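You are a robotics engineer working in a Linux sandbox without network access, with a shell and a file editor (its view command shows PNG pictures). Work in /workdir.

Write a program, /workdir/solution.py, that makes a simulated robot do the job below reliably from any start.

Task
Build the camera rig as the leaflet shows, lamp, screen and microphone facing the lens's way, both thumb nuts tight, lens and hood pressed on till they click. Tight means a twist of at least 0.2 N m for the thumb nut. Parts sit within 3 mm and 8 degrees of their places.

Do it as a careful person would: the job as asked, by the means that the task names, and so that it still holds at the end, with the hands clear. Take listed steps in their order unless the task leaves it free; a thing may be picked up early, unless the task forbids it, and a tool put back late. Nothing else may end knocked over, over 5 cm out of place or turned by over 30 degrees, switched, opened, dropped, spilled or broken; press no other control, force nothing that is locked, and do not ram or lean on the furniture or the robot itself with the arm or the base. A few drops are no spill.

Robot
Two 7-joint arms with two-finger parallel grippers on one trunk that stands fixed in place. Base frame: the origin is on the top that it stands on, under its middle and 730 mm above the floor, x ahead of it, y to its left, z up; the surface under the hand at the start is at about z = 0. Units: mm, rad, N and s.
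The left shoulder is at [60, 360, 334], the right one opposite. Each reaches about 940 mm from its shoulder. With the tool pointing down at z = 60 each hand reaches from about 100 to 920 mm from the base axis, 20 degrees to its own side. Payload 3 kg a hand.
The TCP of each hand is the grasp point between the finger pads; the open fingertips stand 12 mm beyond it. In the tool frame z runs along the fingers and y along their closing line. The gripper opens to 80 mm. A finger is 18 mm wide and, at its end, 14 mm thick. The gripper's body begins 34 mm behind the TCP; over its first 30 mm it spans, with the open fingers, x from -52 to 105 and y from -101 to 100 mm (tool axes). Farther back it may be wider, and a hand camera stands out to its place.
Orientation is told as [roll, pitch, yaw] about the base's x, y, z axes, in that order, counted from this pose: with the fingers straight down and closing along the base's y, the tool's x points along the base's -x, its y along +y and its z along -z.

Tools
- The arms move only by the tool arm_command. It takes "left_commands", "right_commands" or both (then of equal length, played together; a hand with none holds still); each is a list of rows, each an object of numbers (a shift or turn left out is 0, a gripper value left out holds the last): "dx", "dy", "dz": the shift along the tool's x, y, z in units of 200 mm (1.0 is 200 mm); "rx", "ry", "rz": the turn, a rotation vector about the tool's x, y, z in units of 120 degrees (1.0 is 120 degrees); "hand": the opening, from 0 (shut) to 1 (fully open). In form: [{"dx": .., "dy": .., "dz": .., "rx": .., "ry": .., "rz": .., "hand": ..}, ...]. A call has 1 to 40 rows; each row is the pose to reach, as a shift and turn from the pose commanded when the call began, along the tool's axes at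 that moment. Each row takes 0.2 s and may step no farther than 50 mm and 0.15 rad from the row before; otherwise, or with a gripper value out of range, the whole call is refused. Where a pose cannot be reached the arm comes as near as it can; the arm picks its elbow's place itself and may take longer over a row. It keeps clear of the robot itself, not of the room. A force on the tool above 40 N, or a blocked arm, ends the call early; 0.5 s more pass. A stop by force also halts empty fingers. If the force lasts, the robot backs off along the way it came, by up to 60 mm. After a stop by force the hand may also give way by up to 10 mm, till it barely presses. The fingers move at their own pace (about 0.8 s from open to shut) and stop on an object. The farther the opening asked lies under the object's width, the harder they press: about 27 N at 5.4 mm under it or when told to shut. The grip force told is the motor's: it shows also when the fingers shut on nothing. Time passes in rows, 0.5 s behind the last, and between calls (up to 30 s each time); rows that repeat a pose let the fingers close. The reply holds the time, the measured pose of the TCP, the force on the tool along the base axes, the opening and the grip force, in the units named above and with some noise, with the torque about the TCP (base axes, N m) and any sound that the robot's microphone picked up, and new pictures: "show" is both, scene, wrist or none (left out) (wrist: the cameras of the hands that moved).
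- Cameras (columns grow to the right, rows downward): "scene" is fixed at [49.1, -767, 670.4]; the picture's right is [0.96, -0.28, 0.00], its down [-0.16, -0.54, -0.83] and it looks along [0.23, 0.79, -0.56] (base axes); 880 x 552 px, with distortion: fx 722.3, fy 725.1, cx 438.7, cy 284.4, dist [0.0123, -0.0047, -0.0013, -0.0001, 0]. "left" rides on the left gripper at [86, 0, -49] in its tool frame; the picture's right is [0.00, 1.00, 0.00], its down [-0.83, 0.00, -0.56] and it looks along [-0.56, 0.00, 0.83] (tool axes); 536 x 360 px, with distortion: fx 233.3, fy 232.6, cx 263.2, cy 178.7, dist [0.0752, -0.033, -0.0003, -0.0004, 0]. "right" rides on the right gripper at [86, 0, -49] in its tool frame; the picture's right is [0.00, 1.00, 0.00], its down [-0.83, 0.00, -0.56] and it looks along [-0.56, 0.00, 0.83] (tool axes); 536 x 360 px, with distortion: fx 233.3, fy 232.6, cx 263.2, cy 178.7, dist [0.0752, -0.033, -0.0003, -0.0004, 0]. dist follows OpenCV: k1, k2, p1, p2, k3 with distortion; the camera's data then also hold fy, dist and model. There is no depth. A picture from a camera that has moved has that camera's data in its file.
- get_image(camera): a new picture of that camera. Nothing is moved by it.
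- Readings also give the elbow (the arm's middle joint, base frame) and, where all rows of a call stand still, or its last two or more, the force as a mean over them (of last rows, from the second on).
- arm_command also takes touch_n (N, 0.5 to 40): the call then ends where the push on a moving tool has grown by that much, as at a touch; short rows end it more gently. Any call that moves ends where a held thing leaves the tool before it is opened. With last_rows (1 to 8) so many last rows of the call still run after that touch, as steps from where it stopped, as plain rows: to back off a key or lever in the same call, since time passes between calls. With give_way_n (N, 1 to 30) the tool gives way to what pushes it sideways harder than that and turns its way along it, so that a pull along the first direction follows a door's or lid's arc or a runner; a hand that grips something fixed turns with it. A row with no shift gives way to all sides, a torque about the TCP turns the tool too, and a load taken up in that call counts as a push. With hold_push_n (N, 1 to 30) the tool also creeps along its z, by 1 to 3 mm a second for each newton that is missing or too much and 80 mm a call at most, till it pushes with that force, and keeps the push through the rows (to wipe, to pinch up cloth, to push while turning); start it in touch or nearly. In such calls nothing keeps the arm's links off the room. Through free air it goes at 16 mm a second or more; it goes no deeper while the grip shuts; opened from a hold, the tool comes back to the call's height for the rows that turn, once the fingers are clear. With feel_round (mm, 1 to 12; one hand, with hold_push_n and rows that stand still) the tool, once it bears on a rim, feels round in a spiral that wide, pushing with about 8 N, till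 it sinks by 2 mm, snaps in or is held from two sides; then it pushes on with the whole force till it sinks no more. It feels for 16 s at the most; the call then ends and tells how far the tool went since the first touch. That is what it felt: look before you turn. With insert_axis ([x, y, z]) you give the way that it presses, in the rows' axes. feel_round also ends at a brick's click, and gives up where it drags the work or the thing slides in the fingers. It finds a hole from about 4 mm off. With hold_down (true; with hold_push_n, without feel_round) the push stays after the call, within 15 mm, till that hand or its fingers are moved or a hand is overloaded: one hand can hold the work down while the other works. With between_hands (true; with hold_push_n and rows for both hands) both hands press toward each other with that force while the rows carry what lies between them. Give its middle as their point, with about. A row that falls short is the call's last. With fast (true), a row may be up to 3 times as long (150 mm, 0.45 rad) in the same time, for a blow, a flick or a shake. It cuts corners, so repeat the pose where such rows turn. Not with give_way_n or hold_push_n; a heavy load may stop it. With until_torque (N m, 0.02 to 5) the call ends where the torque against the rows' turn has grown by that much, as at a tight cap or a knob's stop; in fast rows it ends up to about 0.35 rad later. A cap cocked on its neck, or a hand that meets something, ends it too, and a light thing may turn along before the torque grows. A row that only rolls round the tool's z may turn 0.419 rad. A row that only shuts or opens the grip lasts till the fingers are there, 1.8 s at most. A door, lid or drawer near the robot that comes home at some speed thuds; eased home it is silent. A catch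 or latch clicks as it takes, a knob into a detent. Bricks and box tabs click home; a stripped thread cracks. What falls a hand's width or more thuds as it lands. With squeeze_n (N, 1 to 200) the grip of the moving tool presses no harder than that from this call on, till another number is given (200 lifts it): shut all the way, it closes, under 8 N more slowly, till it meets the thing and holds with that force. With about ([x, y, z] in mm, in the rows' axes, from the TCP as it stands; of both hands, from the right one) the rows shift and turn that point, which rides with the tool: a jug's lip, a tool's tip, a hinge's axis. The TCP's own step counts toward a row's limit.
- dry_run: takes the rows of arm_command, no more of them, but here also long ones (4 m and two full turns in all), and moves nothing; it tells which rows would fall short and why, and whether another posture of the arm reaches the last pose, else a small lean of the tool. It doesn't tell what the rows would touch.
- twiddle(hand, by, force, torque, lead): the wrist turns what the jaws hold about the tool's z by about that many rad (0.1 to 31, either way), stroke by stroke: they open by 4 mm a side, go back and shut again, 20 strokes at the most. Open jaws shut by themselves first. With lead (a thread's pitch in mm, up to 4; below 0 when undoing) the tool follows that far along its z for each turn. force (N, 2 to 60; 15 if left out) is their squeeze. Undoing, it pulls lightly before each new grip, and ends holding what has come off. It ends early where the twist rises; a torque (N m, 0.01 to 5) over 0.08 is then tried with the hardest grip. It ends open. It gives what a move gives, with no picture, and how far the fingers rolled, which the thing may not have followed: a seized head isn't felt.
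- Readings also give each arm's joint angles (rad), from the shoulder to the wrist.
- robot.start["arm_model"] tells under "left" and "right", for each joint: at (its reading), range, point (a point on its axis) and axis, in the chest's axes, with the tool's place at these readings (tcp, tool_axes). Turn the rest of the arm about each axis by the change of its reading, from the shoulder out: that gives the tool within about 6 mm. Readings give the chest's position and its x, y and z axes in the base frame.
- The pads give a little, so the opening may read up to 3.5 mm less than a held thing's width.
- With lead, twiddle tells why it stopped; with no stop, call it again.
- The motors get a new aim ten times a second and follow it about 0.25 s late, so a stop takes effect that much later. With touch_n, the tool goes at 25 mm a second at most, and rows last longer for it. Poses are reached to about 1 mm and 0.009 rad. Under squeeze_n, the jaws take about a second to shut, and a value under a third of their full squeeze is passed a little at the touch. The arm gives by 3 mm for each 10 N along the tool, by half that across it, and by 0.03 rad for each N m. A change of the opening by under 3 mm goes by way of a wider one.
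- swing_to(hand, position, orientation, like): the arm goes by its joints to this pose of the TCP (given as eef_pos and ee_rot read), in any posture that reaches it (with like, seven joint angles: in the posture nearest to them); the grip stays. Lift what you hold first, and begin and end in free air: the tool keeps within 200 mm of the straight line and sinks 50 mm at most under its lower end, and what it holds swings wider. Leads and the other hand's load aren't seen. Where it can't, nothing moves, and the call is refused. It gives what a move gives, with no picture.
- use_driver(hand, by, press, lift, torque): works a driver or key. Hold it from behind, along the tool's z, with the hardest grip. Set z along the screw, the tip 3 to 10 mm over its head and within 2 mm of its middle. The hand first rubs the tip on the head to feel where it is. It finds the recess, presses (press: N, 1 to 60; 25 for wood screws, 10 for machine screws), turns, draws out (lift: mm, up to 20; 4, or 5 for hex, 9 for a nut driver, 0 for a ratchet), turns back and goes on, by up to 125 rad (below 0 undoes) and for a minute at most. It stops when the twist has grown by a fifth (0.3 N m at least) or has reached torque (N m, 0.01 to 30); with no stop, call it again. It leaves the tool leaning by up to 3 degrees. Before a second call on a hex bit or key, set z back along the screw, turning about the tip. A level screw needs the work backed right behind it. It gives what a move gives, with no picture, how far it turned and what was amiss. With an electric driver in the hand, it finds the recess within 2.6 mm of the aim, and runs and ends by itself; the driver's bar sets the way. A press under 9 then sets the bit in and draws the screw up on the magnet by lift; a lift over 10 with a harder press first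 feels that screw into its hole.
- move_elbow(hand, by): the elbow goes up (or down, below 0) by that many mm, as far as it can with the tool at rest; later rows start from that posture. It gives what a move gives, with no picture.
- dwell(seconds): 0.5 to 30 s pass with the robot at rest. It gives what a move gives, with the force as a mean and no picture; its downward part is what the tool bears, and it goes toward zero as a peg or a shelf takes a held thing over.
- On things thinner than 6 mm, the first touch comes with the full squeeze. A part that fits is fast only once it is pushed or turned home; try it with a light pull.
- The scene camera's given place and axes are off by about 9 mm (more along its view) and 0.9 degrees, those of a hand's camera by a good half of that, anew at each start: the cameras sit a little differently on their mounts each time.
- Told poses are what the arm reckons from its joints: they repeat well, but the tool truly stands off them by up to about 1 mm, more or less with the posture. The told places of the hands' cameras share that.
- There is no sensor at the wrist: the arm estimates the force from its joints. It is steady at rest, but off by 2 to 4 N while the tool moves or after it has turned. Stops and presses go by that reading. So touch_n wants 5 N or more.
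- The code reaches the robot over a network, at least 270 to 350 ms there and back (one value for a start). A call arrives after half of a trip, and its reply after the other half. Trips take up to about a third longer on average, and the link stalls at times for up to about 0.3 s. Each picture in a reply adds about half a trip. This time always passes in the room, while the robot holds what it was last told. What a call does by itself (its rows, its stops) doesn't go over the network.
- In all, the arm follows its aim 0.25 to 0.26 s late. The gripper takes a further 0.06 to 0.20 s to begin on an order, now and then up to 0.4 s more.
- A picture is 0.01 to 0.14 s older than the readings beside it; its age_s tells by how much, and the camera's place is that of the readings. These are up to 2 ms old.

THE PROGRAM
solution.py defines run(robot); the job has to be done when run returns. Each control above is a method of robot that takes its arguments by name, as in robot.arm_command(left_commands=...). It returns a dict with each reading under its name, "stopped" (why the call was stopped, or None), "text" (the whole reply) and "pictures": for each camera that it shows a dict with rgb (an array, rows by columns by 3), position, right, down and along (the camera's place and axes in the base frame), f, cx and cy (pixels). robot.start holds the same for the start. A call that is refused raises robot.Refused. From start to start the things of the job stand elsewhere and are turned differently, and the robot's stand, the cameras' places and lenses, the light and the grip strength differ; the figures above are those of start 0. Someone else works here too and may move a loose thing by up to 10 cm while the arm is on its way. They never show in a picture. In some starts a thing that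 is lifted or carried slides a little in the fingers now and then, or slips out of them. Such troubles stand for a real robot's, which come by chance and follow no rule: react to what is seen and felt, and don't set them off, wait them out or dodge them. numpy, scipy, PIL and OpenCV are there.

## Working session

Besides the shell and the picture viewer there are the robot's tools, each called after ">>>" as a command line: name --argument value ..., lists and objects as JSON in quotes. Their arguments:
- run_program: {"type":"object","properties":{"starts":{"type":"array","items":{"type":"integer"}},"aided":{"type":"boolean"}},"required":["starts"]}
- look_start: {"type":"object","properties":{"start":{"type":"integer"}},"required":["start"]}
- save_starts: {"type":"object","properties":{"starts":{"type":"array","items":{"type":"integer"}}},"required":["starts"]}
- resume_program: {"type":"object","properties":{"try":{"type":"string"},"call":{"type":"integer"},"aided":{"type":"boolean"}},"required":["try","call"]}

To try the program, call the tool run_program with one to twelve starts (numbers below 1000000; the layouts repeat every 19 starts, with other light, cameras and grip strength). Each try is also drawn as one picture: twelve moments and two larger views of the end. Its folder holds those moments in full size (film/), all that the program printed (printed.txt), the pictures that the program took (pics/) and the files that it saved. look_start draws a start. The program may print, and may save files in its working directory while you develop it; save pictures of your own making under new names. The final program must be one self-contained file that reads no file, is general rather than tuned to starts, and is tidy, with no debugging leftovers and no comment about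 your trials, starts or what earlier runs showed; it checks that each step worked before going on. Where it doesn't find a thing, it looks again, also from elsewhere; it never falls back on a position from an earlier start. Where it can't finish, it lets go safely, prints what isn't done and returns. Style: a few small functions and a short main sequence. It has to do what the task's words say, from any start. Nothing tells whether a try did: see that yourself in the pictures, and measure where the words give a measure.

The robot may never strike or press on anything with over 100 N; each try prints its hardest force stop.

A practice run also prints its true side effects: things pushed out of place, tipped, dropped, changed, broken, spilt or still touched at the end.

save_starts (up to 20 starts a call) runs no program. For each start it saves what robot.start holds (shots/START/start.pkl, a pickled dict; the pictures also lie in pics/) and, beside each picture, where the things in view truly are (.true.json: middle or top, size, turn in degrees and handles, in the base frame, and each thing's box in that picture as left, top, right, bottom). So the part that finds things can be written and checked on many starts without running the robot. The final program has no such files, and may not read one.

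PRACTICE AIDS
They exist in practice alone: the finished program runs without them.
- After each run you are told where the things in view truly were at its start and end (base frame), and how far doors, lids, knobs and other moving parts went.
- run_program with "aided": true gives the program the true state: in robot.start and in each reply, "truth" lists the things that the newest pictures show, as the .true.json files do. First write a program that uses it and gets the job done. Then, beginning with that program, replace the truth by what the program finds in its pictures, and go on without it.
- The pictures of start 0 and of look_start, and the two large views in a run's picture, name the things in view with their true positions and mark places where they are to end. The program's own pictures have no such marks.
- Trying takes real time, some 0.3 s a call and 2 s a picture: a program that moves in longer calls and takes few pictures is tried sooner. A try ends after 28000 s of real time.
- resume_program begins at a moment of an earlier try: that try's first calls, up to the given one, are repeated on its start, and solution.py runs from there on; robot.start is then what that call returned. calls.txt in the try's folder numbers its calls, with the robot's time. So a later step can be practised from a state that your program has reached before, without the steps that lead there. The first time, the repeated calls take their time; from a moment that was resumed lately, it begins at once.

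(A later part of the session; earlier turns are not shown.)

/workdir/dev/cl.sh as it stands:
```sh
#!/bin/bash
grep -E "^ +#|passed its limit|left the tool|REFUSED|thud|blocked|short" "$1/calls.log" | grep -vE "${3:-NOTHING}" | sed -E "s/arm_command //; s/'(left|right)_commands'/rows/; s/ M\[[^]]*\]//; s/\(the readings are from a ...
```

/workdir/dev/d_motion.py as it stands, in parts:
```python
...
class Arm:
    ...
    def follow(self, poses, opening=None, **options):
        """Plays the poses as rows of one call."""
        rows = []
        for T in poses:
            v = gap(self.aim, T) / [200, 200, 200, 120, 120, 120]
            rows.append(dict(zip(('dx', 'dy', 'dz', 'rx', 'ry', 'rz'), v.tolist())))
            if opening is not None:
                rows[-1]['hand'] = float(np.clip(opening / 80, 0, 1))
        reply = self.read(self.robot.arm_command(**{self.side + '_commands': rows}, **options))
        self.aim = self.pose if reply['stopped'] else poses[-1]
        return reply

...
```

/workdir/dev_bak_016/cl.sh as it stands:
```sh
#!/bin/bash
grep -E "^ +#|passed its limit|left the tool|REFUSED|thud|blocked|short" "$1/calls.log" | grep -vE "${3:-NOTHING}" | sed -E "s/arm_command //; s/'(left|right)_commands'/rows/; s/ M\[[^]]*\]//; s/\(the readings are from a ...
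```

>>> run_program --starts '[19,24,28,20,22,33,21,30]'

```text
start 19: the program ran to its end; ended at 1593 s after 536 calls; force stops 1, the hardest at 40 N; side effects: none; picture: runs/020_start19/film.png
truly, at the start (base frame, mm): rig baseplate middle [448.0, 56.0, 69.0], turned 86.0 degrees; release plate middle [157.0, 181.0, 11.0], turned 171.0 degrees; video camera middle [472.0, 238.0, 39.0], turned -103.0 degrees; camera battery middle [527.0, 439.0, 21.0], turned -23.0 degrees; memory card middle [523.0, 380.0, 21.0], turned -58.0 degrees; side grip middle [311.0, -106.0, 45.0], turned -49.0 degrees; side grip middle [402.0, -82.0, 45.0], turned 153.0 degrees; bridge bar middle [193.0, 39.0, 10.0], turned 59.0 degrees; video lamp middle [334.0, 52.0, 26.0], turned 96.0 degrees; amber filter middle [535.0, -247.0, 34.0], turned -119.0 degrees; shock mount middle [287.0, 26.0, 17.0], turned -148.0 degrees; microphone middle [334.0, -289.0, 18.0], turned 35.0 degrees; windscreen middle [168.0, -227.0, 20.0], turned -26.0 degrees; monitor middle [333.0, 233.0, 31.0], turned -75.0 degrees; power bank middle [144.0, -99.0, 20.0], turned 162.0 degrees; thumb nut middle [532.0, -321.0, 7.0], turned -154.0 degrees
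truly, at the end (base frame, mm): rig baseplate middle [311.0, 61.0, 69.0], turned 126.0 degrees; release plate middle [331.0, 76.0, 25.0], turned -54.0 degrees; video camera middle [334.0, 78.0, 65.0], turned 125.0 degrees; camera battery middle [354.0, 43.0, 81.0], turned -55.0 degrees; memory card middle [308.0, 108.0, 87.0], turned -55.0 degrees; side grip middle [286.0, 137.0, 59.0], turned -13.0 degrees; side grip middle [376.0, 14.0, 59.0], turned -157.0 degrees; bridge bar middle [332.0, 76.0, 115.0], turned 126.0 degrees; video lamp middle [408.0, -180.0, 26.0], turned -90.0 degrees; amber filter middle [535.0, -247.0, 34.0], turned -119.0 degrees; shock mount middle [181.0, -80.0, 17.0], turned 135.0 degrees; microphone middle [334.0, -289.0, 18.0], turned 35.0 degrees; windscreen middle [168.0, -227.0, 20.0], turned -26.0 degrees; monitor middle [333.0, 233.0, 31.0], turned -75.0 degrees; power bank middle [308.0, 4.0, 34.0], turned -54.0 degrees; thumb nut middle [376.0, 14.0, 120.0], turned -113.0 degrees
the memory card has slid in the fingers; trying again
the left hand cannot get to its place; trying again
the left hand cannot get to its place; trying again
the memory card does not go on; trying again
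the bridge bar is not where it was; trying again
the lamp is not where it was; trying again
the lamp has slid in the fingers; trying again
the right arm finds no clear way; trying again
the right arm finds no clear way; trying again
the right arm finds no clear way; trying again
the right arm finds no clear way; trying again
the right arm finds no clear way; trying again
the right arm finds no clear way; trying again
the right arm finds no clear way; trying again
the right arm finds no clear way; trying again
the right arm finds no clear way; trying again
the right arm finds no clear way; trying again
Stopped, because the right arm finds no clear way. Not fitted: hood, shock mount, lamp, microphone, filter, windscreen, monitor.

start 24: the program ran to its end; ended at 1705 s after 699 calls; force stops 0; side effects: none; picture: runs/020_start24/film.png
truly, at the start (base frame, mm): rig baseplate middle [435.0, -4.0, 69.0], turned 89.0 degrees; release plate middle [326.0, 166.0, 11.0], turned -91.0 degrees; video camera middle [424.0, 184.0, 39.0], turned -108.0 degrees; camera battery middle [215.0, 76.0, 21.0], turned 168.0 degrees; memory card middle [440.0, 339.0, 21.0], turned -60.0 degrees; side grip middle [394.0, -341.0, 45.0], turned -122.0 degrees; side grip middle [525.0, -370.0, 45.0], turned -93.0 degrees; bridge bar middle [195.0, -34.0, 10.0], turned 26.0 degrees; video lamp middle [193.0, -246.0, 26.0], turned 137.0 degrees; amber filter middle [482.0, -304.0, 34.0], turned -76.0 degrees; shock mount middle [286.0, -165.0, 17.0], turned -116.0 degrees; microphone middle [368.0, -202.0, 18.0], turned 121.0 degrees; windscreen middle [457.0, -228.0, 20.0], turned 70.0 degrees; monitor middle [243.0, 252.0, 31.0], turned 77.0 degrees;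 power bank middle [192.0, -139.0, 20.0], turned -173.0 degrees; thumb nut middle [275.0, 65.0, 7.0], turned -57.0 degrees
truly, at the end (base frame, mm): rig baseplate middle [312.0, -1.0, 69.0], turned 125.0 degrees; release plate middle [333.0, 14.0, 25.0], turned 125.0 degrees; video camera middle [335.0, 15.0, 65.0], turned 125.0 degrees; camera battery middle [355.0, -19.0, 81.0], turned -55.0 degrees; side grip middle [289.0, 76.0, 59.0], turned -29.0 degrees; side grip middle [377.0, -48.0, 59.0], turned -41.0 degrees; bridge bar middle [333.0, 13.0, 115.0], turned 125.0 degrees; video lamp middle [349.0, -4.0, 139.0], turned 125.0 degrees; amber filter middle [301.0, -222.0, 2.0], turned 0.0 degrees; shock mount middle [313.0, 41.0, 130.0], turned -55.0 degrees; microphone middle [316.0, 43.0, 152.0], turned 125.0 degrees; windscreen middle [457.0, -228.0, 20.0], turned 70.0 degrees; monitor middle [243.0, 252.0, 31.0], turned 77.0 degrees; power bank middle [309.0, -58.0, 34.0], turned -55.0 degrees; thumb nut middle [377.0, -48.0, 120.0], turned -94.0 degrees; thumb nut middle [289.0, 76.0, 120.0], turned 15.0 degrees
the right arm does not get through; trying again
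the thumb nut is not where it was; trying again
the filter has slid in the fingers; trying again
the filter does not go on; trying again
the filter does not go on; trying again
the filter does not go on; trying again
the filter is not where it was; trying again
Stopped, because the filter is nowhere to be seen. Not fitted: filter, windscreen, monitor.

start 28: the program ran to its end; ended at 374 s after 194 calls; force stops 0; side effects: none; picture: runs/020_start28/film.png
truly, at the start (base frame, mm): rig baseplate middle [399.0, -77.0, 69.0], turned -180.0 degrees; release plate middle [340.0, 294.0, 11.0], turned 120.0 degrees; video camera middle [461.0, 130.0, 39.0], turned -98.0 degrees; camera battery middle [673.0, 190.0, 21.0], turned -89.0 degrees; memory card middle [465.0, 252.0, 21.0], turned -62.0 degrees; side grip middle [387.0, -370.0, 45.0], turned -106.0 degrees; side grip middle [381.0, -279.0, 45.0], turned 115.0 degrees; bridge bar middle [259.0, -60.0, 10.0], turned 89.0 degrees; video lamp middle [119.0, -116.0, 26.0], turned -129.0 degrees; amber filter middle [579.0, -329.0, 34.0], turned -116.0 degrees; shock mount middle [364.0, 151.0, 17.0], turned -105.0 degrees; microphone middle [201.0, -232.0, 18.0], turned 130.0 degrees; windscreen middle [334.0, -212.0, 20.0], turned 77.0 degrees; monitor middle [154.0, 22.0, 31.0], turned -13.0 degrees; power bank middle [251.0, -395.0, 20.0], turned 12.0 degrees; thumb nut middle [398.0, -203.0, 7.0], turned 36.0 degrees
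truly, at the end (base frame, mm): rig baseplate middle [399.0, -77.0, 69.0], turned -180.0 degrees; release plate middle [399.0, -52.0, 25.0], turned 0.0 degrees; video camera middle [399.0, -49.0, 65.0], turned -179.0 degrees; camera battery middle [673.0, 190.0, 21.0], turned -89.0 degrees; memory card middle [359.0, -53.0, 87.0], turned -179.0 degrees; side grip middle [359.0, 321.0, 45.0], turned 89.0 degrees; side grip middle [381.0, -279.0, 45.0], turned 115.0 degrees; bridge bar middle [259.0, -60.0, 10.0], turned 89.0 degrees; video lamp middle [119.0, -116.0, 26.0], turned -129.0 degrees; amber filter middle [579.0, -329.0, 34.0], turned -116.0 degrees; shock mount middle [364.0, 151.0, 17.0], turned -105.0 degrees; microphone middle [201.0, -232.0, 18.0], turned 130.0 degrees; windscreen middle [334.0, -212.0, 20.0], turned 77.0 degrees; monitor middle [154.0, 22.0, 31.0], turned -13.0 degrees; power bank middle [444.0, -113.0, 34.0], turned -180.0 degrees; thumb nut middle [398.0, -203.0, 7.0], turned 36.0 degrees
the power bank is not where it was; trying again
Stopped, because no hand gets at the battery. Not fitted: battery, side grip, side grip, bridge bar, thumb nut, thumb nut, lens, hood, shock mount, lamp, microphone, filter, windscreen, monitor.

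start 20: the program ran to its end; ended at 1104 s after 384 calls; force stops 0; side effects: none; picture: runs/020_start20/film.png
truly, at the start (base frame, mm): rig baseplate middle [419.0, -71.0, 69.0], turned -88.0 degrees; release plate middle [268.0, 63.0, 11.0], turned -150.0 degrees; video camera middle [462.0, 154.0, 39.0], turned -101.0 degrees; camera battery middle [187.0, 176.0, 21.0], turned 26.0 degrees; memory card middle [395.0, 271.0, 21.0], turned -85.0 degrees; side grip middle [485.0, -217.0, 45.0], turned -58.0 degrees; side grip middle [546.0, -443.0, 45.0], turned 84.0 degrees; bridge bar middle [180.0, -91.0, 10.0], turned 75.0 degrees; video lamp middle [369.0, -266.0, 26.0], turned 4.0 degrees; amber filter middle [542.0, -349.0, 34.0], turned -102.0 degrees; shock mount middle [420.0, -206.0, 17.0], turned 23.0 degrees; microphone middle [293.0, -105.0, 18.0], turned 106.0 degrees; windscreen middle [178.0, -258.0, 20.0], turned -176.0 degrees; monitor middle [530.0, 229.0, 31.0], turned -89.0 degrees; power bank middle [367.0, -357.0, 20.0], turned -31.0 degrees; thumb nut middle [295.0, -233.0, 7.0], turned -78.0 degrees
truly, at the end (base frame, mm): rig baseplate middle [418.0, -70.0, 69.0], turned -88.0 degrees; release plate middle [393.0, -71.0, 25.0], turned 92.0 degrees; video camera middle [390.0, -71.0, 65.0], turned -89.0 degrees; side grip middle [390.0, 5.0, 59.0], turned -72.0 degrees; side grip middle [396.0, -147.0, 59.0], turned 176.0 degrees; bridge bar middle [393.0, -71.0, 115.0], turned -88.0 degrees; video lamp middle [369.0, -266.0, 26.0], turned 4.0 degrees; amber filter middle [542.0, -349.0, 34.0], turned -102.0 degrees; shock mount middle [420.0, -206.0, 17.0], turned 23.0 degrees; microphone middle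 [261.0, 297.0, 18.0], turned 45.0 degrees; windscreen middle [178.0, -258.0, 20.0], turned -176.0 degrees; monitor middle [530.0, 229.0, 31.0], turned -89.0 degrees; power bank middle [453.0, -24.0, 34.0], turned 92.0 degrees; thumb nut middle [390.0, 5.0, 123.0], turned 64.0 degrees; thumb nut middle [250.0, -178.0, 7.0], turned -91.0 degrees; camera lens middle [314.0, 146.0, 26.0], turned 6.0 degrees
the left hand cannot get to its place; trying again
the left hand cannot get to its place; trying again
the thumb nut is not where it was; trying again
Stopped, because the thumb nut is nowhere to be seen. Not fitted: thumb nut, thumb nut, lens, hood, shock mount, lamp, microphone, filter, windscreen, monitor.

start 22: the program ran to its end; ended at 1085 s after 345 calls; force stops 0; side effects: none; picture: runs/020_start22/film.png
truly, at the start (base frame, mm): rig baseplate middle [430.0, 13.0, 69.0], turned -86.0 degrees; release plate middle [182.0, 208.0, 11.0], turned 55.0 degrees; video camera middle [483.0, 264.0, 39.0], turned -83.0 degrees; camera battery middle [363.0, 184.0, 21.0], turned -117.0 degrees; memory card middle [384.0, 288.0, 21.0], turned -85.0 degrees; side grip middle [368.0, -151.0, 45.0], turned 164.0 degrees; side grip middle [300.0, -251.0, 45.0], turned -118.0 degrees; bridge bar middle [268.0, 50.0, 10.0], turned -89.0 degrees; video lamp middle [168.0, 107.0, 26.0], turned -112.0 degrees; amber filter middle [444.0, -148.0, 34.0], turned -78.0 degrees; shock mount middle [327.0, 55.0, 17.0], turned 120.0 degrees; microphone middle [372.0, -234.0, 18.0], turned 42.0 degrees; windscreen middle [530.0, -249.0, 20.0], turned -19.0 degrees; monitor middle [517.0, 441.0, 31.0], turned -177.0 degrees; power bank middle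 [208.0, -213.0, 20.0], turned -155.0 degrees; thumb nut middle [239.0, -122.0, 7.0], turned -96.0 degrees
truly, at the end (base frame, mm): rig baseplate middle [429.0, 14.0, 69.0], turned -86.0 degrees; release plate middle [404.0, 12.0, 25.0], turned -86.0 degrees; video camera middle [401.0, 12.0, 65.0], turned -86.0 degrees; camera battery middle [402.0, 52.0, 81.0], turned -86.0 degrees; memory card middle [407.0, -27.0, 87.0], turned -85.0 degrees; side grip middle [399.0, 88.0, 59.0], turned -147.0 degrees; side grip middle [409.0, -63.0, 59.0], turned -175.0 degrees; bridge bar middle [404.0, 13.0, 115.0], turned -86.0 degrees; video lamp middle [168.0, 107.0, 26.0], turned -112.0 degrees; amber filter middle [444.0, -148.0, 34.0], turned -78.0 degrees; shock mount middle [327.0, 55.0, 17.0], turned 120.0 degrees; microphone middle [372.0, -234.0, 18.0], turned 42.0 degrees; windscreen middle [530.0, -249.0, 20.0], turned -19.0 degrees; monitor middle [517.0, 441.0, 31.0], turned -177.0 degrees; power bank middle [461.0, 62.0, 34.0], turned -87.0 degrees; thumb nut middle [398.0, 88.0, 120.0], turned -118.0 degrees
the right arm finds no clear way; trying again
the right arm finds no clear way; trying again
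Stopped, because no hand gets at the shock mount. Not fitted: shock mount, lamp, microphone, filter, windscreen, monitor.

start 33: the program ran to its end; ended at 1087 s after 389 calls; force stops 2, the hardest at 46 N; side effects: none; picture: runs/020_start33/film.png
truly, at the start (base frame, mm): rig baseplate middle [372.0, -134.0, 69.0], turned 11.0 degrees; release plate middle [189.0, 46.0, 11.0], turned -44.0 degrees; video camera middle [477.0, 164.0, 39.0], turned -73.0 degrees; camera battery middle [264.0, 156.0, 21.0], turned -105.0 degrees; memory card middle [592.0, 258.0, 21.0], turned -88.0 degrees; side grip middle [349.0, -268.0, 45.0], turned -69.0 degrees; side grip middle [440.0, -23.0, 45.0], turned 2.0 degrees; bridge bar middle [149.0, -156.0, 10.0], turned -51.0 degrees; video lamp middle [355.0, 16.0, 26.0], turned 71.0 degrees; amber filter middle [513.0, -362.0, 34.0], turned -85.0 degrees; shock mount middle [317.0, -411.0, 17.0], turned -103.0 degrees; microphone middle [602.0, -355.0, 18.0], turned 65.0 degrees; windscreen middle [410.0, -306.0, 20.0], turned 122.0 degrees; monitor middle [342.0, 256.0, 31.0], turned -113.0 degrees; power bank middle [398.0, -386.0, 20.0], turned 39.0 degrees; thumb nut middle [430.0, 50.0, 7.0], turned -35.0 degrees
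truly, at the end (base frame, mm): rig baseplate middle [367.0, -136.0, 69.0], turned 10.0 degrees; release plate middle [371.0, -160.0, 25.0], turned 10.0 degrees; video camera middle [371.0, -164.0, 65.0], turned 10.0 degrees; camera battery middle [331.0, -167.0, 81.0], turned -170.0 degrees; side grip middle [445.0, -147.0, 59.0], turned -75.0 degrees; side grip middle [297.0, -174.0, 59.0], turned -111.0 degrees; bridge bar middle [371.0, -161.0, 115.0], turned 10.0 degrees; video lamp middle [355.0, 16.0, 26.0], turned 71.0 degrees; amber filter middle [513.0, -362.0, 34.0], turned -85.0 degrees; shock mount middle [317.0, -411.0, 17.0], turned -103.0 degrees; microphone middle [602.0, -355.0, 18.0], turned 65.0 degrees; windscreen middle [489.0, -292.0, 20.0], turned 114.0 degrees; monitor middle [342.0, 256.0, 31.0], turned -113.0 degrees; power bank middle [316.0, -108.0, 34.0], turned 10.0 degrees; thumb nut middle [430.0, 50.0, 7.0], turned -35.0 degrees; thumb nut middle [296.0, -174.0, 122.0], turned 88.0 degrees
the windscreen is not where it was; trying again
the left hand cannot get to its place; trying again
the left arm does not get through; trying again
the left arm does not get through; trying again
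the left arm does not get through; trying again
the thumb nut is not where it was; trying again
Stopped, because the thumb nut is nowhere to be seen. Not fitted: thumb nut, thumb nut, lens, hood, shock mount, lamp, microphone, filter, windscreen, monitor.

start 21: the program ran to its end; ended at 1285 s after 470 calls; force stops 0; side effects: none; picture: runs/020_start21/film.png
truly, at the start (base frame, mm): rig baseplate middle [410.0, -50.0, 69.0], turned -90.0 degrees; release plate middle [294.0, 183.0, 11.0], turned 15.0 degrees; video camera middle [474.0, 135.0, 39.0], turned -101.0 degrees; camera battery middle [502.0, -63.0, 21.0], turned 15.0 degrees; memory card middle [462.0, 273.0, 21.0], turned -89.0 degrees; side grip middle [456.0, -461.0, 45.0], turned -26.0 degrees; side grip middle [306.0, -375.0, 45.0], turned -55.0 degrees; bridge bar middle [245.0, -14.0, 10.0], turned 108.0 degrees; amber filter middle [451.0, -355.0, 34.0], turned -69.0 degrees; shock mount middle [321.0, -266.0, 17.0], turned 137.0 degrees; microphone middle [501.0, -185.0, 18.0], turned 0.0 degrees; windscreen middle [637.0, -412.0, 20.0], turned 151.0 degrees; monitor middle [141.0, 245.0, 31.0], turned 39.0 degrees; power bank middle [257.0, -210.0, 20.0], turned 86.0 degrees; thumb nut middle [245.0, -312.0, 7.0], turned -71.0 degrees; thumb nut middle [273.0, -144.0, 7.0], turned -26.0 degrees
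truly, at the end (base frame, mm): rig baseplate middle [408.0, -49.0, 69.0], turned -89.0 degrees; release plate middle [383.0, -49.0, 25.0], turned -89.0 degrees; video camera middle [380.0, -50.0, 65.0], turned -89.0 degrees; camera battery middle [383.0, -10.0, 81.0], turned 91.0 degrees; side grip middle [382.0, 27.0, 59.0], turned 65.0 degrees; side grip middle [384.0, -125.0, 59.0], turned 79.0 degrees; bridge bar middle [383.0, -49.0, 115.0], turned -89.0 degrees; amber filter middle [451.0, -355.0, 34.0], turned -69.0 degrees; shock mount middle [321.0, -266.0, 17.0], turned 137.0 degrees; microphone middle [501.0, -185.0, 18.0], turned 0.0 degrees; windscreen middle [637.0, -412.0, 20.0], turned 151.0 degrees; monitor middle [141.0, 245.0, 31.0], turned 39.0 degrees; power bank middle [443.0, -4.0, 34.0], turned 91.0 degrees; thumb nut middle [245.0, -312.0, 7.0], turned -71.0 degrees; thumb nut middle [382.0, 27.0, 120.0], turned 85.0 degrees; camera lens middle [385.0, 218.0, 26.0], turned -72.0 degrees
the power bank has slid in the fingers; trying again
the power bank does not go on; trying again
the left arm does not get through; trying again
the power bank is not where it was; trying again
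the left hand cannot get to its place; trying again
the thumb nut is not where it was; trying again
Stopped, because the thumb nut is nowhere to be seen. Not fitted: thumb nut, thumb nut, lens, hood, shock mount, lamp, microphone, filter, windscreen, monitor.

start 30: the program ran to its end; ended at 1070 s after 390 calls; force stops 0; side effects: none; picture: runs/020_start30/film.png
truly, at the start (base frame, mm): rig baseplate middle [361.0, -84.0, 69.0], turned -77.0 degrees; release plate middle [556.0, 238.0, 11.0], turned 100.0 degrees; video camera middle [384.0, 122.0, 39.0], turned -80.0 degrees; camera battery middle [314.0, 159.0, 21.0], turned -59.0 degrees; memory card middle [489.0, 258.0, 21.0], turned -90.0 degrees; side grip middle [391.0, -230.0, 45.0], turned -127.0 degrees; side grip middle [332.0, -277.0, 45.0], turned -103.0 degrees; bridge bar middle [118.0, -214.0, 10.0], turned -173.0 degrees; video lamp middle [213.0, -107.0, 26.0], turned 106.0 degrees; amber filter middle [432.0, -376.0, 34.0], turned -92.0 degrees; shock mount middle [547.0, -330.0, 17.0], turned 29.0 degrees; microphone middle [222.0, -369.0, 18.0], turned -106.0 degrees; windscreen middle [259.0, -283.0, 20.0], turned -108.0 degrees; monitor middle [107.0, 46.0, 31.0], turned 90.0 degrees; power bank middle [343.0, -367.0, 20.0], turned -78.0 degrees; thumb nut middle [181.0, 70.0, 7.0], turned -158.0 degrees
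truly, at the end (base frame, mm): rig baseplate middle [360.0, -83.0, 69.0], turned -77.0 degrees; video camera middle [333.0, -89.0, 65.0], turned -77.0 degrees; side grip middle [319.0, -15.0, 59.0], turned 5.0 degrees; side grip middle [352.0, -162.0, 59.0], turned -150.0 degrees; bridge bar middle [336.0, -88.0, 115.0], turned -78.0 degrees; video lamp middle [213.0, -107.0, 26.0], turned 106.0 degrees; amber filter middle [432.0, -376.0, 34.0], turned -92.0 degrees; shock mount middle [547.0, -330.0, 17.0], turned 29.0 degrees; microphone middle [222.0, -369.0, 18.0], turned -106.0 degrees; windscreen middle [259.0, -283.0, 20.0], turned -108.0 degrees; monitor middle [107.0, 46.0, 31.0], turned 90.0 degrees; power bank middle [386.0, -31.0, 34.0], turned 103.0 degrees; thumb nut middle [181.0, 70.0, 7.0], turned -158.0 degrees; thumb nut middle [319.0, -14.0, 123.0], turned -148.0 degrees; camera lens middle [435.0, 336.0, 26.0], turned -102.0 degrees; lens hood middle [194.0, 251.0, 11.0], turned 84.0 degrees
the release plate has slid in the fingers; trying again
the left hand cannot get to its place; trying again
the thumb nut is not where it was; trying again
Stopped, because the thumb nut is nowhere to be seen. Not fitted: thumb nut, thumb nut, lens, hood, shock mount, lamp, microphone, filter, windscreen, monitor.
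```

```bash
cd /workdir; for s in 20 30 21 33; do echo "== $s"; awk '/===== pick thumb nut/{p=1} p' runs/020_start$s/calls.log | sed -n '/on rod/,/look again/p' | head -22 | sed -E "s/arm_command //; s/'(left|right)_commands'/rows/; s/ +/ /g; s/\(the readings[^)]*\)//" | cut -c1-260; done
```

```text
== 20
 # on rod [-0.2 -0.3 7.4 -0.1 0.4 0.1]
268 t593 twiddle {'hand': 'left', 'by': 16, 'lead': 1.25, 'torque': 0.35} -> [391.6 4.6 133.7] F[-1.7 0.5 -0.5] M[-0.03 -0.21 0.22] o41.3 g0.0 {'fingers rolled': 16.005, 'strokes': 7}
 # twiddled [-0.5 0.8 -3.6] 3.18 16.00 None
269 t594 {rows: 1} -> [392.1 3.3 134.7] F[-1.2 1.7 0.2] M[-0.11 -0.12 0.22] o41.3 g0.1 
270 t657 twiddle {'hand': 'left', 'by': 16, 'lead': 1.25, 'torque': 0.35} -> [391.6 4.6 132.3] F[-1. 1. 0.2] M[-0.13 -0.13 0.17] o41.3 g0.1 {'fingers rolled': 16.005, 'strokes': 7}
 # twiddled [-0.5 0.8 -5. ] 6.37 16.00 None
271 t658 {rows: 1} -> [391.1 3.9 131.2] F[ 0.7 1.1 -0.3] M[-0.09 0.03 0.18] o41.3 g0.0 
272 t722 twiddle {'hand': 'left', 'by': 16, 'lead': 1.25, 'torque': 0.35} -> [391.8 4.3 131.7] F[-1.7 0.7 -1. ] M[-0.16 -0.08 0.1 ] o40.6 g0.0 {'fingers rolled': 16.005, 'strokes': 7}
 # twiddled [-0.3 0.5 -5.6] 7.80 16.00 None
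273 t723 {rows: 1} -> [391.7 4.5 129.8] F[-2.3 0.2 0.2] M[-0.08 -0.11 0.16] o40.6 g0.0 
274 t787 twiddle {'hand': 'left', 'by': 16, 'lead': 1.25, 'torque': 0.35} -> [390.1 5.6 130.6] F[-1. 0.7 -0.5] M[-0.04 -0.07 0.23] o42.0 g0.2 {'fingers rolled': 16.005, 'strokes': 7}
 # twiddled [-2. 1.8 -6.7] 7.80 16.00 None
275 t788 {rows: 1} -> [391.7 4.1 129.4] F[-1.8 0.4 -0.7] M[ 0.01 -0.09 0.29] o42.0 g0.0 
276 t861 twiddle {'hand': 'left', 'by': 16, 'lead': 1.25, 'torque': 0.35} -> [389.6 5.1 130.2] F[-0.8 1.3 1. ] M[-0.12 -0.13 0.05] o40.8 g0.0 {'fingers rolled': 10.507, 'strokes': 10}
 # twiddled [-2.5 1.3 -7.1] 7.80 10.51 None
277 t862 {rows: 1} -> [392.3 4.4 129.1] F[-2.3 1.7 0.4] M[-0.25 -0.2 0.01] o40.8 g0.1 
278 t936 twiddle {'hand': 'left', 'by': -31, 'lead': -1.25} -> [389.4 4.9 131.7] F[-0.8 0.1 0.3] M[-0.14 0.32 -0.43] o40.8 g0.0 {'fingers rolled': -17.296, 'strokes': 7}
279 t937 {rows: 1} -> [389.4 4.9 131.7] F[-0.7 -0.6 0.6] M[-0.03 0.41 -0.46] o25.7 g23.0 
280 t942 {rows: 21} -> [392.8 3.1 146.3] F[-1. 0.7 -0.2] M[-0.17 0.19 -0.15] o0.0 g14.6 stopped in row 17 (left hand): the held thing left the tool; the commanded pose is now the measured one {'stopped in row 17 (left hand)': 'the held thing left the tool; the
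 # !!!!! the left hand cannot get to its place
281 t944 {rows: 7} -> [392.3 4.9 161.1] F[ 0.1 1.3 -1.2] M[-0.13 0.1 -0.01] o0.0 g13.9 
282 t948 swing_to {'hand': 'left', 'position': [392.42, 3.79, 161.85]} -> [392.3 4.2 161.8] F[-0.5 1.4 0.5] M[-0.18 0.17 0.01] o0.0 g14.3 
== 30
 # on rod [-0.1 0.1 8.5 0. 0.2 0.1]
274 t569 twiddle {'hand': 'left', 'by': 16, 'lead': 1.25, 'torque': 0.35} -> [319.5 -15.7 133.8] F[-1. 0.1 -0.6] M[-0.1 0.01 -0.04] o40.8 g0.0 {'fingers rolled': 16.005, 'strokes': 7}
 # twiddled [-0.1 0.3 -3.3] 3.18 16.00 None
275 t570 {rows: 1} -> [319.5 -15.7 133.8] F[-1.3 -0.3 -0.9] M[-0.08 -0.01 -0.04] o40.8 g0.1 
276 t633 twiddle {'hand': 'left', 'by': 16, 'lead': 1.25, 'torque': 0.35} -> [319.5 -15.2 132.4] F[-0.3 0.2 -1.8] M[-0.01 0.07 -0.11] o40.8 g0.1 {'fingers rolled': 16.005, 'strokes': 7}
 # twiddled [-0.1 0.8 -4.7] 6.37 16.00 None
277 t634 {rows: 1} -> [319.6 -16.3 130.4] F[-0.1 0.6 -1.6] M[-0.08 0.15 -0.11] o40.8 g0.1 
278 t700 twiddle {'hand': 'left', 'by': 16, 'lead': 1.25, 'torque': 0.35} -> [319. -15.7 130.8] F[ 0. 0.5 -1.5] M[-0.04 0.16 -0.1 ] o40.3 g0.0 {'fingers rolled': 16.005, 'strokes': 7}
 # twiddled [-0.6 0.3 -6.3] 7.80 16.00 None
279 t702 {rows: 1} -> [320. -15.8 129. ] F[-0.6 1.2 -1.2] M[-0.1 0.07 -0.08] o40.3 g0.0 
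280 t765 twiddle {'hand': 'left', 'by': 16, 'lead': 1.25, 'torque': 0.35} -> [318.2 -14.9 131.1] F[ 0.4 -0.5 -0.9] M[-0.02 0.21 0.06] o41.3 g0.1 {'fingers rolled': 16.005, 'strokes': 7}
 # twiddled [-1.4 1.1 -6. ] 7.80 16.00 None
281 t766 {rows: 1} -> [319.7 -15.7 129. ] F[-0.9 0.2 -0.7] M[-0.09 0.04 0.08] o41.3 g0.0 
282 t832 twiddle {'hand': 'left', 'by': 16, 'lead': 1.25, 'torque': 0.35} -> [318.8 -13.8 131.3] F[-0.1 0.6 0. ] M[-0.02 0.17 -0.12] o41.0 g0.1 {'fingers rolled': 15.01, 'strokes': 8}
 # twiddled [-0.8 2.2 -5.8] 7.80 15.01 None
283 t833 {rows: 1} -> [319.6 -15.7 128.9] F[-0.2 0. 0.2] M[ 0.05 0.03 -0.06] o41.0 g0.2 
284 t908 twiddle {'hand': 'left', 'by': -31, 'lead': -1.25} -> [318.7 -14.4 131.7] F[-1.2 0.7 0.8] M[ 0.18 -0.16 -0.26] o40.8 g0.0 {'fingers rolled': -17.994, 'strokes': 7}
285 t910 {rows: 1} -> [318.7 -14.4 131.7] F[-1.4 1.1 0.7] M[ 0.12 -0.16 -0.26] o25.4 g36.9 
286 t914 {rows: 15} -> [320.4 -15.2 150.9] F[-1.4 0.4 -2. ] M[-0.11 0.02 -0.05] o0.0 g22.8 stopped in row 15 (left hand): the held thing left the tool; the commanded pose is now the measured one {'stopped in row 15 (left hand)': 'the held thing left the tool; 
 # !!!!! the left hand cannot get to its place
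287 t915 {rows: 2} -> [319. -15. 161.4] F[ 0.1 1.8 -2. ] M[-0.18 0.16 0.02] o0.0 g22.7 
288 t918 swing_to {'hand': 'left', 'position': [319.48, -15.86, 161.22]} -> [319.1 -15.4 161.9] F[ 0.3 0.3 -0.5] M[-0.32 0.08 -0.05] o0.0 g22.4 
== 21
 # on rod [ 0. 0.4 8.1 0.2 -0.1 0. ]
354 t789 twiddle {'hand': 'left', 'by': 16, 'lead': 1.25, 'torque': 0.35} -> [384.2 26.5 133.2] F[-2.1 -0.1 -0.9] M[ 0.16 -0.11 -0.2 ] o40.7 g0.0 {'fingers rolled': 16.005, 'strokes': 7}
 # twiddled [-0.1 0.7 -3.9] 3.18 16.00 None
355 t790 {rows: 1} -> [385.3 26.4 134. ] F[-1.9 0.2 -1.3] M[ 0.14 -0.03 -0.29] o40.7 g0.2 
356 t853 twiddle {'hand': 'left', 'by': 16, 'lead': 1.25, 'torque': 0.35} -> [383.8 25.9 130.9] F[-1.5 -0.9 -1.7] M[ 0.33 -0.02 -0.09] o40.7 g0.0 {'fingers rolled': 16.005, 'strokes': 7}
 # twiddled [-0.5 0.1 -6.2] 6.37 16.00 None
357 t854 {rows: 1} -> [383.9 25.9 130.9] F[-1.7 -0.9 -1.9] M[ 0.27 -0.05 -0.05] o40.7 g0.0 
358 t917 twiddle {'hand': 'left', 'by': 16, 'lead': 1.25, 'torque': 0.35} -> [383.8 25.8 129.9] F[-0.6 -0.2 -0.6] M[ 0.16 0.11 -0.08] o40.3 g0.0 it turns too hard, or the strokes slip, at about 0.30 N m {'fingers rolled': 13.631, 'strokes': 7}
 # twiddled [-0.5 0. -7.2] 7.80 13.63 it turns too hard, or the strokes slip, at about 0.30 N m
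359 t918 {rows: 1} -> [383.8 25.8 129.9] F[-0.3 -0.1 -0.6] M[ 0.14 0.14 -0.08] o40.3 g0.1 
360 t968 twiddle {'hand': 'left', 'by': 16, 'lead': 1.25, 'torque': 0.35} -> [383.3 26.4 130.7] F[-0.7 -1. -1.3] M[ 0.31 0.14 -0.16] o40.9 g0.0 it turns too hard, or the strokes slip, at about 0.28 N m {'fingers rolled': 9.198, 'strokes': 5}
 # twiddled [-1. 0.6 -6.4] 7.80 9.20 it turns too hard, or the strokes slip, at about 0.28 N m
361 t968 {rows: 1} -> [384.4 25.9 129.5] F[-1. 0.4 -0.6] M[ 0.04 0.03 -0.2 ] o40.9 g0.0 
362 t1032 twiddle {'hand': 'left', 'by': 16, 'lead': 1.25, 'torque': 0.35} -> [382.9 27.3 133.4] F[-1.1 0.5 -1.7] M[ 0.05 -0.04 -0.02] o41.1 g0.0 {'fingers rolled': 16.005, 'strokes': 6}
 # twiddled [-1.4 1.5 -3.7] 7.80 16.00 None
363 t1033 {rows: 1} -> [383.9 25.6 129. ] F[-0.4 0. -1.6] M[ 0.07 0.09 -0.02] o41.1 g0.0 
364 t1108 twiddle {'hand': 'left', 'by': -31, 'lead': -1.25} -> [382.6 27.2 131.9] F[-1.1 -0.5 -1.9] M[ 0.16 0.01 -0.01] o41.8 g0.1 {'fingers rolled': -10.647, 'strokes': 10}
365 t1110 {rows: 1} -> [382.6 27.2 131.9] F[-0.7 -0.4 -1.7] M[ 0.19 -0.02 -0.03] o25.7 g19.9 
366 t1112 {rows: 15} -> [384.4 25.5 144. ] F[-0.4 -0.5 -1.2] M[ 0.13 -0.01 -0.16] o0.0 g14.9 stopped in row 11 (left hand): the held thing left the tool; the commanded pose is now the measured one {'stopped in row 11 (left hand)': 'the held thing left the tool
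 # !!!!! the left hand cannot get to its place
367 t1115 {rows: 7} -> [383.7 25.6 161.7] F[-1.5 -0.8 -1.6] M[ 0.16 -0.11 -0.23] o0.0 g16.0 
368 t1118 swing_to {'hand': 'left', 'position': [383.99, 25.72, 161.54]} -> [383.8 25.8 161.6] F[-0.9 1. 0. ] M[ 0.08 -0.05 -0.24] o0.0 g16.2 
== 33
 # on rod [ 0.2 0.1 8. 0. -0.1 0. ]
265 t584 twiddle {'hand': 'left', 'by': 16, 'lead': 1.25, 'torque': 0.35} -> [ 302.1 -173.8 134.4] F[-2. 0.3 -1.5] M[ 0.05 -0.02 0.22] o40.7 g0.0 {'fingers rolled': 16.005, 'strokes': 7}
 # twiddled [ 1.1 0.1 -2.6] 3.18 16.00 None
266 t585 {rows: 1} -> [ 300.5 -174.2 134.4] F[-1.9 0.2 -1.6] M[0.07 0.09 0.14] o40.7 g0.1 
267 t648 twiddle {'hand': 'left', 'by': 16, 'lead': 1.25, 'torque': 0.35} -> [ 301.7 -173.9 132.6] F[-2.3 -0.2 -1. ] M[ 0.1 -0.1 0.03] o40.7 g0.0 {'fingers rolled': 16.005, 'strokes': 7}
 # twiddled [ 0.7 0. -4.4] 6.37 16.00 None
268 t649 {rows: 1} -> [ 300.8 -173.1 130.8] F[-2.7 0.5 -0.6] M[ 0.03 -0.19 0.03] o40.7 g0.0 
269 t698 twiddle {'hand': 'left', 'by': 16, 'lead': 1.25, 'torque': 0.35} -> [ 301.5 -173.8 131.6] F[-1.7 -0.3 -0.4] M[ 0.03 -0.06 0.04] o40.0 g0.0 it turns too hard, or the strokes slip, at about 0.32 N m {'fingers rolled': 8.098, 'strokes': 6}
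 # twiddled [ 0.5 0.1 -5.4] 7.80 8.10 it turns too hard, or the strokes slip, at about 0.32 N m
270 t700 {rows: 1} -> [ 301.3 -173.9 129.4] F[-1.1 -0.9 -0.4] M[ 0. -0.05 0.07] o40.0 g0.0 
271 t766 twiddle {'hand': 'left', 'by': 16, 'lead': 1.25, 'torque': 0.35} -> [ 300.9 -172.5 133.3] F[-1.3 0.4 -1.4] M[-0.13 -0.05 0. ] o41.6 g0.0 {'fingers rolled': 16.005, 'strokes': 7}
 # twiddled [-0.1 1.4 -3.7] 7.80 16.00 None
272 t767 {rows: 1} -> [ 300.8 -173.7 129.6] F[-0.9 0.1 -0.6] M[0.03 0.03 0.13] o41.6 g0.0 
273 t835 twiddle {'hand': 'left', 'by': 16, 'lead': 1.25, 'torque': 0.35} -> [ 300.6 -173. 133.4] F[ 0. -0.8 -1.6] M[0.03 0.13 0.14] o40.2 g0.0 {'fingers rolled': 16.005, 'strokes': 7}
 # twiddled [-0.4 0.9 -3.6] 7.80 16.00 None
274 t836 {rows: 1} -> [ 301. -174.3 129. ] F[-0.3 -0.2 -0.6] M[0. 0.03 0.25] o40.2 g0.1 
275 t899 twiddle {'hand': 'left', 'by': -31, 'lead': -1.25} -> [ 300.2 -173.2 130.7] F[-2.4 0.2 -0.9] M[-1.24 0.2 0.22] o41.9 g0.0 {'fingers rolled': -13.631, 'strokes': 6}
276 t901 {rows: 1} -> [ 300.2 -173.2 130.7] F[-2.6 0.3 -1.1] M[-1.22 0.17 0.22] o25.5 g29.9 
277 t902 {rows: 18} -> [ 299.3 -172.4 131. ] F[-1.7 3.5 -7.1] M[-1.34 0.55 0.23] o25.5 g30.2 
 # !!!!! the left hand cannot get to its place
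278 t904 {rows: 2} -> [ 299.7 -172.6 131.4] F[ 0.3 4.6 -18.6] M[-1.48 0.37 0.2 ] o25.5 g30.3 
279 t906 swing_to {'hand': 'left', 'position': [299.72, -131.06, 74.75]} -> [ 299.8 -169.5 129.1] F[-6. 6.6 -1.8] M[-1.29 -0.01 0.31] o25.5 g29.5 stopped (left hand): the force on the tool passed its limit at 45 N ; the commanded pose is now the measured one {
```

```bash
cd /workdir; for s in 19 22 24; do echo "== $s"; grep -E "twiddle |on rod" runs/020_start$s/calls.log | sed -E "s/\{'hand[^}]*\}//; s/ +/ /g" | cut -c1-210; done; grep -A12 -E "^--- (272|276)$" runs/020_start20/texts.log | cut -c1-420 | grep -vE "right_|elbow|joint|chest"; grep -A6 -E "^--- 358$" runs/020_start21/texts.log | cut -c1-500 | head -5; for s in 19 20 21 22 24 28 30 33; do grep -oE " g[0-9]+\.[0-9]" runs/020_start$s/calls.log | tr -d ' g' | awk -v s=$s '$1>15{a[n++]=$1} END{asort(a); print s, a[int(n/2)]}' 2>/dev/null; done; grep -iE "nut" runs/020_start20/*.txt | head -5 | cut -c1-300; ls runs/020_start20 | grep -v ck_
```

```text
== 19
 # on rod [-0.1 0.3 8.3 -0.1 -0.3 0.1]
360 t842 twiddle -> [465.5 -21.6 133. ] F[-1.1 0.2 -1.1] M[-0.01 0.07 0. ] o41.3 g0.0 {'fingers rolled': 16.005, 'strokes': 7}
362 t908 twiddle -> [465.6 -20.9 130.1] F[ 0. -1.4 0.8] M[0.46 0.19 0.09] o40.8 g0.1 {'fingers rolled': 16.005, 'strokes': 7}
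364 t962 twiddle -> [465.7 -21.1 128.8] F[ 1.8 -2. 1.9] M[ 0.52 0.42 -0.34] o40.8 g0.0 the twist at the wrist rose to the torque asked for {'fingers rolled': 10.647, 'strokes': 6}
 # on rod [-0.2 0.4 7.8 -0. -0. -0.2]
386 t1066 twiddle -> [477.5 129.2 133.9] F[-0.8 -0.3 -0.7] M[-0.18 -0.29 -0.14] o40.8 g0.0 {'fingers rolled': 16.005, 'strokes': 7}
388 t1121 twiddle -> [477.1 129. 133.3] F[-0.3 1. -1. ] M[-0.28 -0.19 -0.2 ] o40.8 g0.2 {'fingers rolled': 16.005, 'strokes': 6}
390 t1182 twiddle -> [476.4 129.5 129.1] F[-0.2 1. -0.8] M[-0.21 -0.1 -0.06] o40.1 g0.0 it turns too hard, or the strokes slip, at about 0.31 N m {'fingers rolled': 10.734, 'strokes': 6}
392 t1246 twiddle -> [476.8 129.2 129. ] F[-0.1 2. -0.8] M[-0.43 -0.12 -0.02] o41.5 g0.0 the twist at the wrist rose to the torque asked for {'fingers rolled': 11.781, 'strokes': 7}
== 22
 # on rod [ 0.5 -0. 8. 0.1 -0.1 0.1]
263 t621 twiddle -> [398.8 88.2 132.5] F[ 1.3 0.4 -0.8] M[-0.02 0.04 -0.13] o41.2 g0.1 {'head pan, tilt': [0.08, 1.091], 'fingers rolled': 16.005, 'strokes': 7}
265 t688 twiddle -> [398.8 88.5 129.9] F[ 1.1 -0.3 -2.7] M[-0.1 0.02 -0.1 ] o40.9 g0.1 {'head pan, tilt': [0.08, 1.091], 'fingers rolled': 16.005, 'strokes': 7}
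267 t741 twiddle -> [398.6 88.5 128.6] F[ 0.8 0.5 -2.7] M[-0.22 0.09 -0.14] o40.7 g0.1 the twist at the wrist rose to the torque asked for {'head pan, tilt': [0.08, 1.091], 'fingers rolled': 9.076, 'strokes': 6
 # on rod [ 0.8 0.2 7.3 -0.1 0.1 0.1]
288 t838 twiddle -> [409.5 -62.7 134.2] F[-1.9 0.4 -2. ] M[-0.06 -0.31 -0.11] o40.9 g0.1 {'head pan, tilt': [0.08, 1.091], 'fingers rolled': 16.005, 'strokes': 7}
290 t903 twiddle -> [409.5 -63.2 131.5] F[-1.8 -0.5 -1.9] M[ 0.04 -0.2 0.05] o40.9 g0.0 {'head pan, tilt': [0.08, 1.091], 'fingers rolled': 16.005, 'strokes': 7}
292 t967 twiddle -> [409.1 -63. 131.2] F[-0.4 0.9 -2.3] M[-0.13 -0.21 0.12] o40.5 g0.1 the twist at the wrist rose to the torque asked for {'head pan, tilt': [0.08, 1.091], 'fingers rolled': 13.736, 'strokes': 
== 24
 # on rod [ 0.2 0.3 7.8 0.1 -0. -0.2]
284 t611 twiddle -> [457.6 -81.4 133.2] F[ 3.5 -2. -0.8] M[0.37 0.06 0.21] o40.8 g0.1 {'fingers rolled': 16.005, 'strokes': 6}
286 t676 twiddle -> [457.5 -80.8 129. ] F[ 3.3 -1.9 -1.9] M[0.35 0.06 0.13] o40.8 g0.2 {'fingers rolled': 16.005, 'strokes': 6}
288 t726 twiddle -> [457. -80.9 129.4] F[-0.9 -0.2 -0.6] M[ 0.13 -0.29 0.14] o40.5 g0.0 it turns too hard, or the strokes slip, at about 0.34 N m {'fingers rolled': 6.51, 'strokes': 5}
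290 t755 twiddle -> [457. -80.9 129. ] F[ 1.2 -1.3 -2.3] M[ 0.19 -0.04 0.09] o40.6 g0.1 the twist at the wrist rose to the torque asked for {'fingers rolled': 3.665, 'strokes': 4}
 # on rod [ 0.2 0.4 7.2 -0.2 -0.1 0.1]
311 t850 twiddle -> [460.8 70.6 134.4] F[ 1.6 -1.3 -0.2] M[ 0.1 0.2 -0.25] o41.3 g0.0 {'fingers rolled': 16.005, 'strokes': 7}
313 t917 twiddle -> [461.3 70.8 131.2] F[ 1. 0.4 -0.7] M[-0.18 0.09 -0.23] o40.8 g0.1 {'fingers rolled': 16.005, 'strokes': 7}
315 t970 twiddle -> [461.2 70.9 129. ] F[-0.6 -1.2 0.3] M[ 0. 0.04 -0.17] o40.5 g0.1 the twist at the wrist rose to the torque asked for {'fingers rolled': 8.919, 'strokes': 5}
--- 272
clock: 722.0
left_eef_pos: [391.8, 4.3, 131.7]
left_ee_rot: [0.012, 0.009, -2.444]
left_force: [-1.7, 0.7, -1.0]
left_mean force: [-2.32, 0.88, -0.73]
left_wrist_torque: [-0.16, -0.08, 0.1]
left_opening: 40.6
left_gripper_force: 0.0
--
--- 276
clock: 861.0
left_eef_pos: [389.6, 5.1, 130.2]
left_ee_rot: [-0.012, 0.028, 2.464]
left_force: [-0.8, 1.3, 1.0]
left_mean force: [-1.18, 1.1, 0.8]
left_wrist_torque: [-0.12, -0.13, 0.05]
left_opening: 40.8
left_gripper_force: 0.0
--- 358
clock: 916.9
left_eef_pos: [383.8, 25.8, 129.9]
left_ee_rot: [-0.01, -0.005, 2.476]
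left_force: [-0.6, -0.2, -0.6]
19 28.0
20 23.0
21 20.0
22 33.0
24 32.0
28 36.0
30 37.0
33 30.0
runs/020_start20/printed.txt:the thumb nut is not where it was; trying again
runs/020_start20/printed.txt:Stopped, because the thumb nut is nowhere to be seen. Not fitted: thumb nut, thumb nut, lens, hood, shock mount, lamp, microphone, filter, windscreen, monitor.
calls.log
calls.txt
film
film.png
pics
printed.txt
solution.py
texts.log
views
```

```bash
cd /workdir; bash dev/cl.sh runs/020_start19 150 '# rig' | awk '/pick memory card/{p=1} p' | grep -vE "^(rig|opening|off)" | awk '/pick side grip/&&!q{q=1;print "..."} /pick bridge/{q=2} /pick thumb/{q=1} /set aside/&&q{q=2} q!=1' | head -100
```

```text
===== pick memory card left w2.2 tilt -0 cost 0.4
close-up memory card [1.17] [-0.48 -0.26 -0.12]
grip [0.58, 0.52, 0.53, 0.83] [-9.81 -0.56 -8.96]
!!!!! the memory card has slid in the fingers
grip [0.4, 0.1, 0.07, -0.07] [0.22 0.02 0.11]
push 15 [-0.5 -0.6 19.6 -0.3 -0.2 0.2] TOUCH 
felt [0.4 -2.9 19.6 0.1 0.2 0.9] None 
!!!!! the left hand cannot get to its place
grip [0.4, 0.15, 0.07, 0.2] [0.18 0.01 0.09]
push 15 [-0.2 0 19.9 -0.2 -0.2 0 ] TOUCH 
felt [0.9 1.1 18.9 -0.3 0.4 0.8] None 
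!!!!! the left hand cannot get to its place
grip [0.4, 0.06, 0.08, -0.02] [0.22 0.02 0.12]
push 15 [0.2 0 19.3 -0.1 -0.4 0 ] TOUCH 
felt [1.5 -0.1 17.2 0.1 0 1.6] None 
push 3 [1.4 -0.4 17.6 0.6 -0.2 0.5] TOUCH 
push -9 [1.2 -1.3 17.5 0 0.2 0.1] TOUCH 
grip [0.99, 0.93] [0.22 0.01 0.12]
push 15 [0.1 -1.4 19.1 -0.3 -0.1 0.1] TOUCH 
felt [2.5 -0.1 16.9 0.1 -0.3 0.2] None 
push 3 [2.6 0.3 17.3 0.3 -0.4 0.2] TOUCH 
push -9 [2.2 -0.4 17.4 0.1 0 0.2] TOUCH 
grip [1.05, 0.99] [0.21 0.02 0.11]
push 15 [-0.7 -1.3 18.8 -0.5 -0.2 -0.1] TOUCH 
felt [1.9 2.4 16.7 -0.5 -0.1 0.1] None 
push 3 [1.9 2.2 16.9 -0.6 0 0.1] TOUCH 
push -9 [1.9 2.3 16.8 -0.6 0 0.1] TOUCH 
!!!!! the memory card does not go on
grip [0.4, 0.24, -0.01, -0.02] [0.14 0.01 0.08]
put down [-0.4 0.1 -0.8 0.2 0.2 0 ]
close-up memory card [1.16] [-2.25 -12.01 0.47]
===== pick memory card left w2.2 tilt 36 cost 0.4
close-up memory card [1.01] [0.52 -0.05 -0.11]
grip [0.4, -0.06, -0.15, -0.15] [0.1 0.45 -0.1 ]
push 15 [-0.2 0.5 19.8 -0.1 0.1 0.2] TOUCH 
felt [0.8 1.9 0.8 -0.1 0 0.1] row 2 : it sank and bears again, or is held from two sides
push -9 [0.7 2.3 0.8 -0.1 0 0.1] TOUCH 
seated memory card 0.28 0.19 0.17 [0 0 0 0 0 0]
seated memory card 0.87 0.40 0.34 [0.3 0.2 0.7 0 0.1 0.5]
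===== pick battery left w30 tilt 24 cost 0.6
close-up battery [1.12] [0.6 -1.31 0.36]
grip [0.99, 0.94] [0.67 -0.04 -0.87]
push 25 [0.2 -0.3 25.1 0.1 0.1 0.1] 
push 3 [0.1 0.1 2.8 0.1 0.1 0.2] 
push -9 [0.8 0.3 -0.1 0 0.1 0.3] TOUCH 
seated battery 1.09 0.66 0.22 [0.1 -0.3 -0.2 0.1 0.1 -0.4]
...
===== pick bridge bar left w36 tilt 36 cost 1.0
close-up bridge bar [0.28, 0.2, 0.18] [-2.05 0.69 -1.3 ]
!!!!! the bridge bar is not where it was
look again bridge bar 1.08 [147.41 95.6 0 ]
===== pick bridge bar right w36 tilt 12 cost 1.1
close-up bridge bar [1.02] [0.06 0.28 0.03]
grip [0.87, 0.81] [-0.01 0.29 -0.42]
push 9 [0.3 -0.3 8.7 0.1 -0.1 0.1] 
push 3 [0.5 -0.4 7.6 0.1 -0.1 0.1] TOUCH 
push -9 [0.6 -0.4 7.6 0.1 -0.1 0.1] TOUCH 
grip [0.87, 0.81] [0.08 0.42 -0.47]
push 9 [0.2 0.8 8.8 -0.1 -0.2 0 ] 
push 3 [0.5 0.5 7.5 -0.1 -0.1 -0.1] TOUCH 
push -9 [0.5 0.5 7.5 -0.1 -0.1 -0.1] TOUCH 
grip [0.87, 0.79] [0.15 0.41 -0.63]
push 9 [-0.6 0 19.5 -0.1 0 0 ] TOUCH 
felt [0 -0.2 7.4 0.4 0.1 0.2] row 2 : it sank and bears again, or is held from two sides
push 3 [0.2 -0.3 7.1 0.3 0 0.2] TOUCH 
push -9 [0.8 -0.4 3.3 0.4 0.1 0.1] TOUCH 
seated bridge bar 0.96 0.47 0.38 [0.2 -0.2 -0.4 0.1 -0.3 0 ]
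##### set aside shock mount 0
===== pick shock mount left w24 tilt -0 cost 0.8
close-up shock mount [0.89] [0.1 1.16 -0.58]
grip [0.67, 0.61, 0.52, 0.35] [-0.6 -0.17 0.17]
put down [-0.5 0.1 0.2 0 0.3 -0.2]
close-up shock mount [1.1] [-0.03 1.63 0.13]
##### set aside lamp 0
===== pick lamp left w56 tilt -0 cost 0.7
close-up lamp [0.36, 0.26, 0.26] [-0.45 -2.16 -0.7 ]
!!!!! the lamp is not where it was
look again lamp 1.07 [330.43 51.52 0 ]
##### tow route [lamp]
##### set aside lamp 0
===== pick lamp right w56 tilt 12 cost 0.4
close-up lamp [0.65, 0.55, 0.55] [0.77 0.73 -0.42]
grip [0.48, 0.53, 0.45, 0.36] [-3.67 4.45 -3.22]
!!!!! the lamp has slid in the fingers
grip [0.63, 0.52, 0.48, 0.5] [0.42 -0.4 0.01]
put down [0 0.1 -3.6 0.2 0 -0.2]
close-up lamp [0.84] [0.45 -5.39 0.09]
##### tow route []
===== tow right [447.91 55.51] 85.74 [324.46 51.69] 129.67
457 t1420 {rows: 9} -> [274.1 72 119.8] F[-4.5 0.8 -1.6] o18.0 g27.9 row 8 : the force on the tool passed its limit at 40 N {stops so far: 1, the hard
===== pick lens left w48 tilt 48 cost 0.7
close-up lens [0.97] [-0.52 -0.02 0 ]
grip [0.56, 0.6, 0.51, 0.53] [-3.44 2.48 0.26]
push 2 [0.1 -0.1 2.7 -0.1 -0.1 0 ] 
push -9 [1.5 0.2 -4.6 0 0.6 0 ] snap
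seated lens 0.54 0.42 0.39 [-0.1 -0.2 -0.1 0.2 0 0 ]
##### tow route []
===== tow right [343.3 53.95] 128.18 [305.04 65.61] 128.26
##### set aside hood 8
===== pick hood right w53.6 tilt 12 cost 0.5
```

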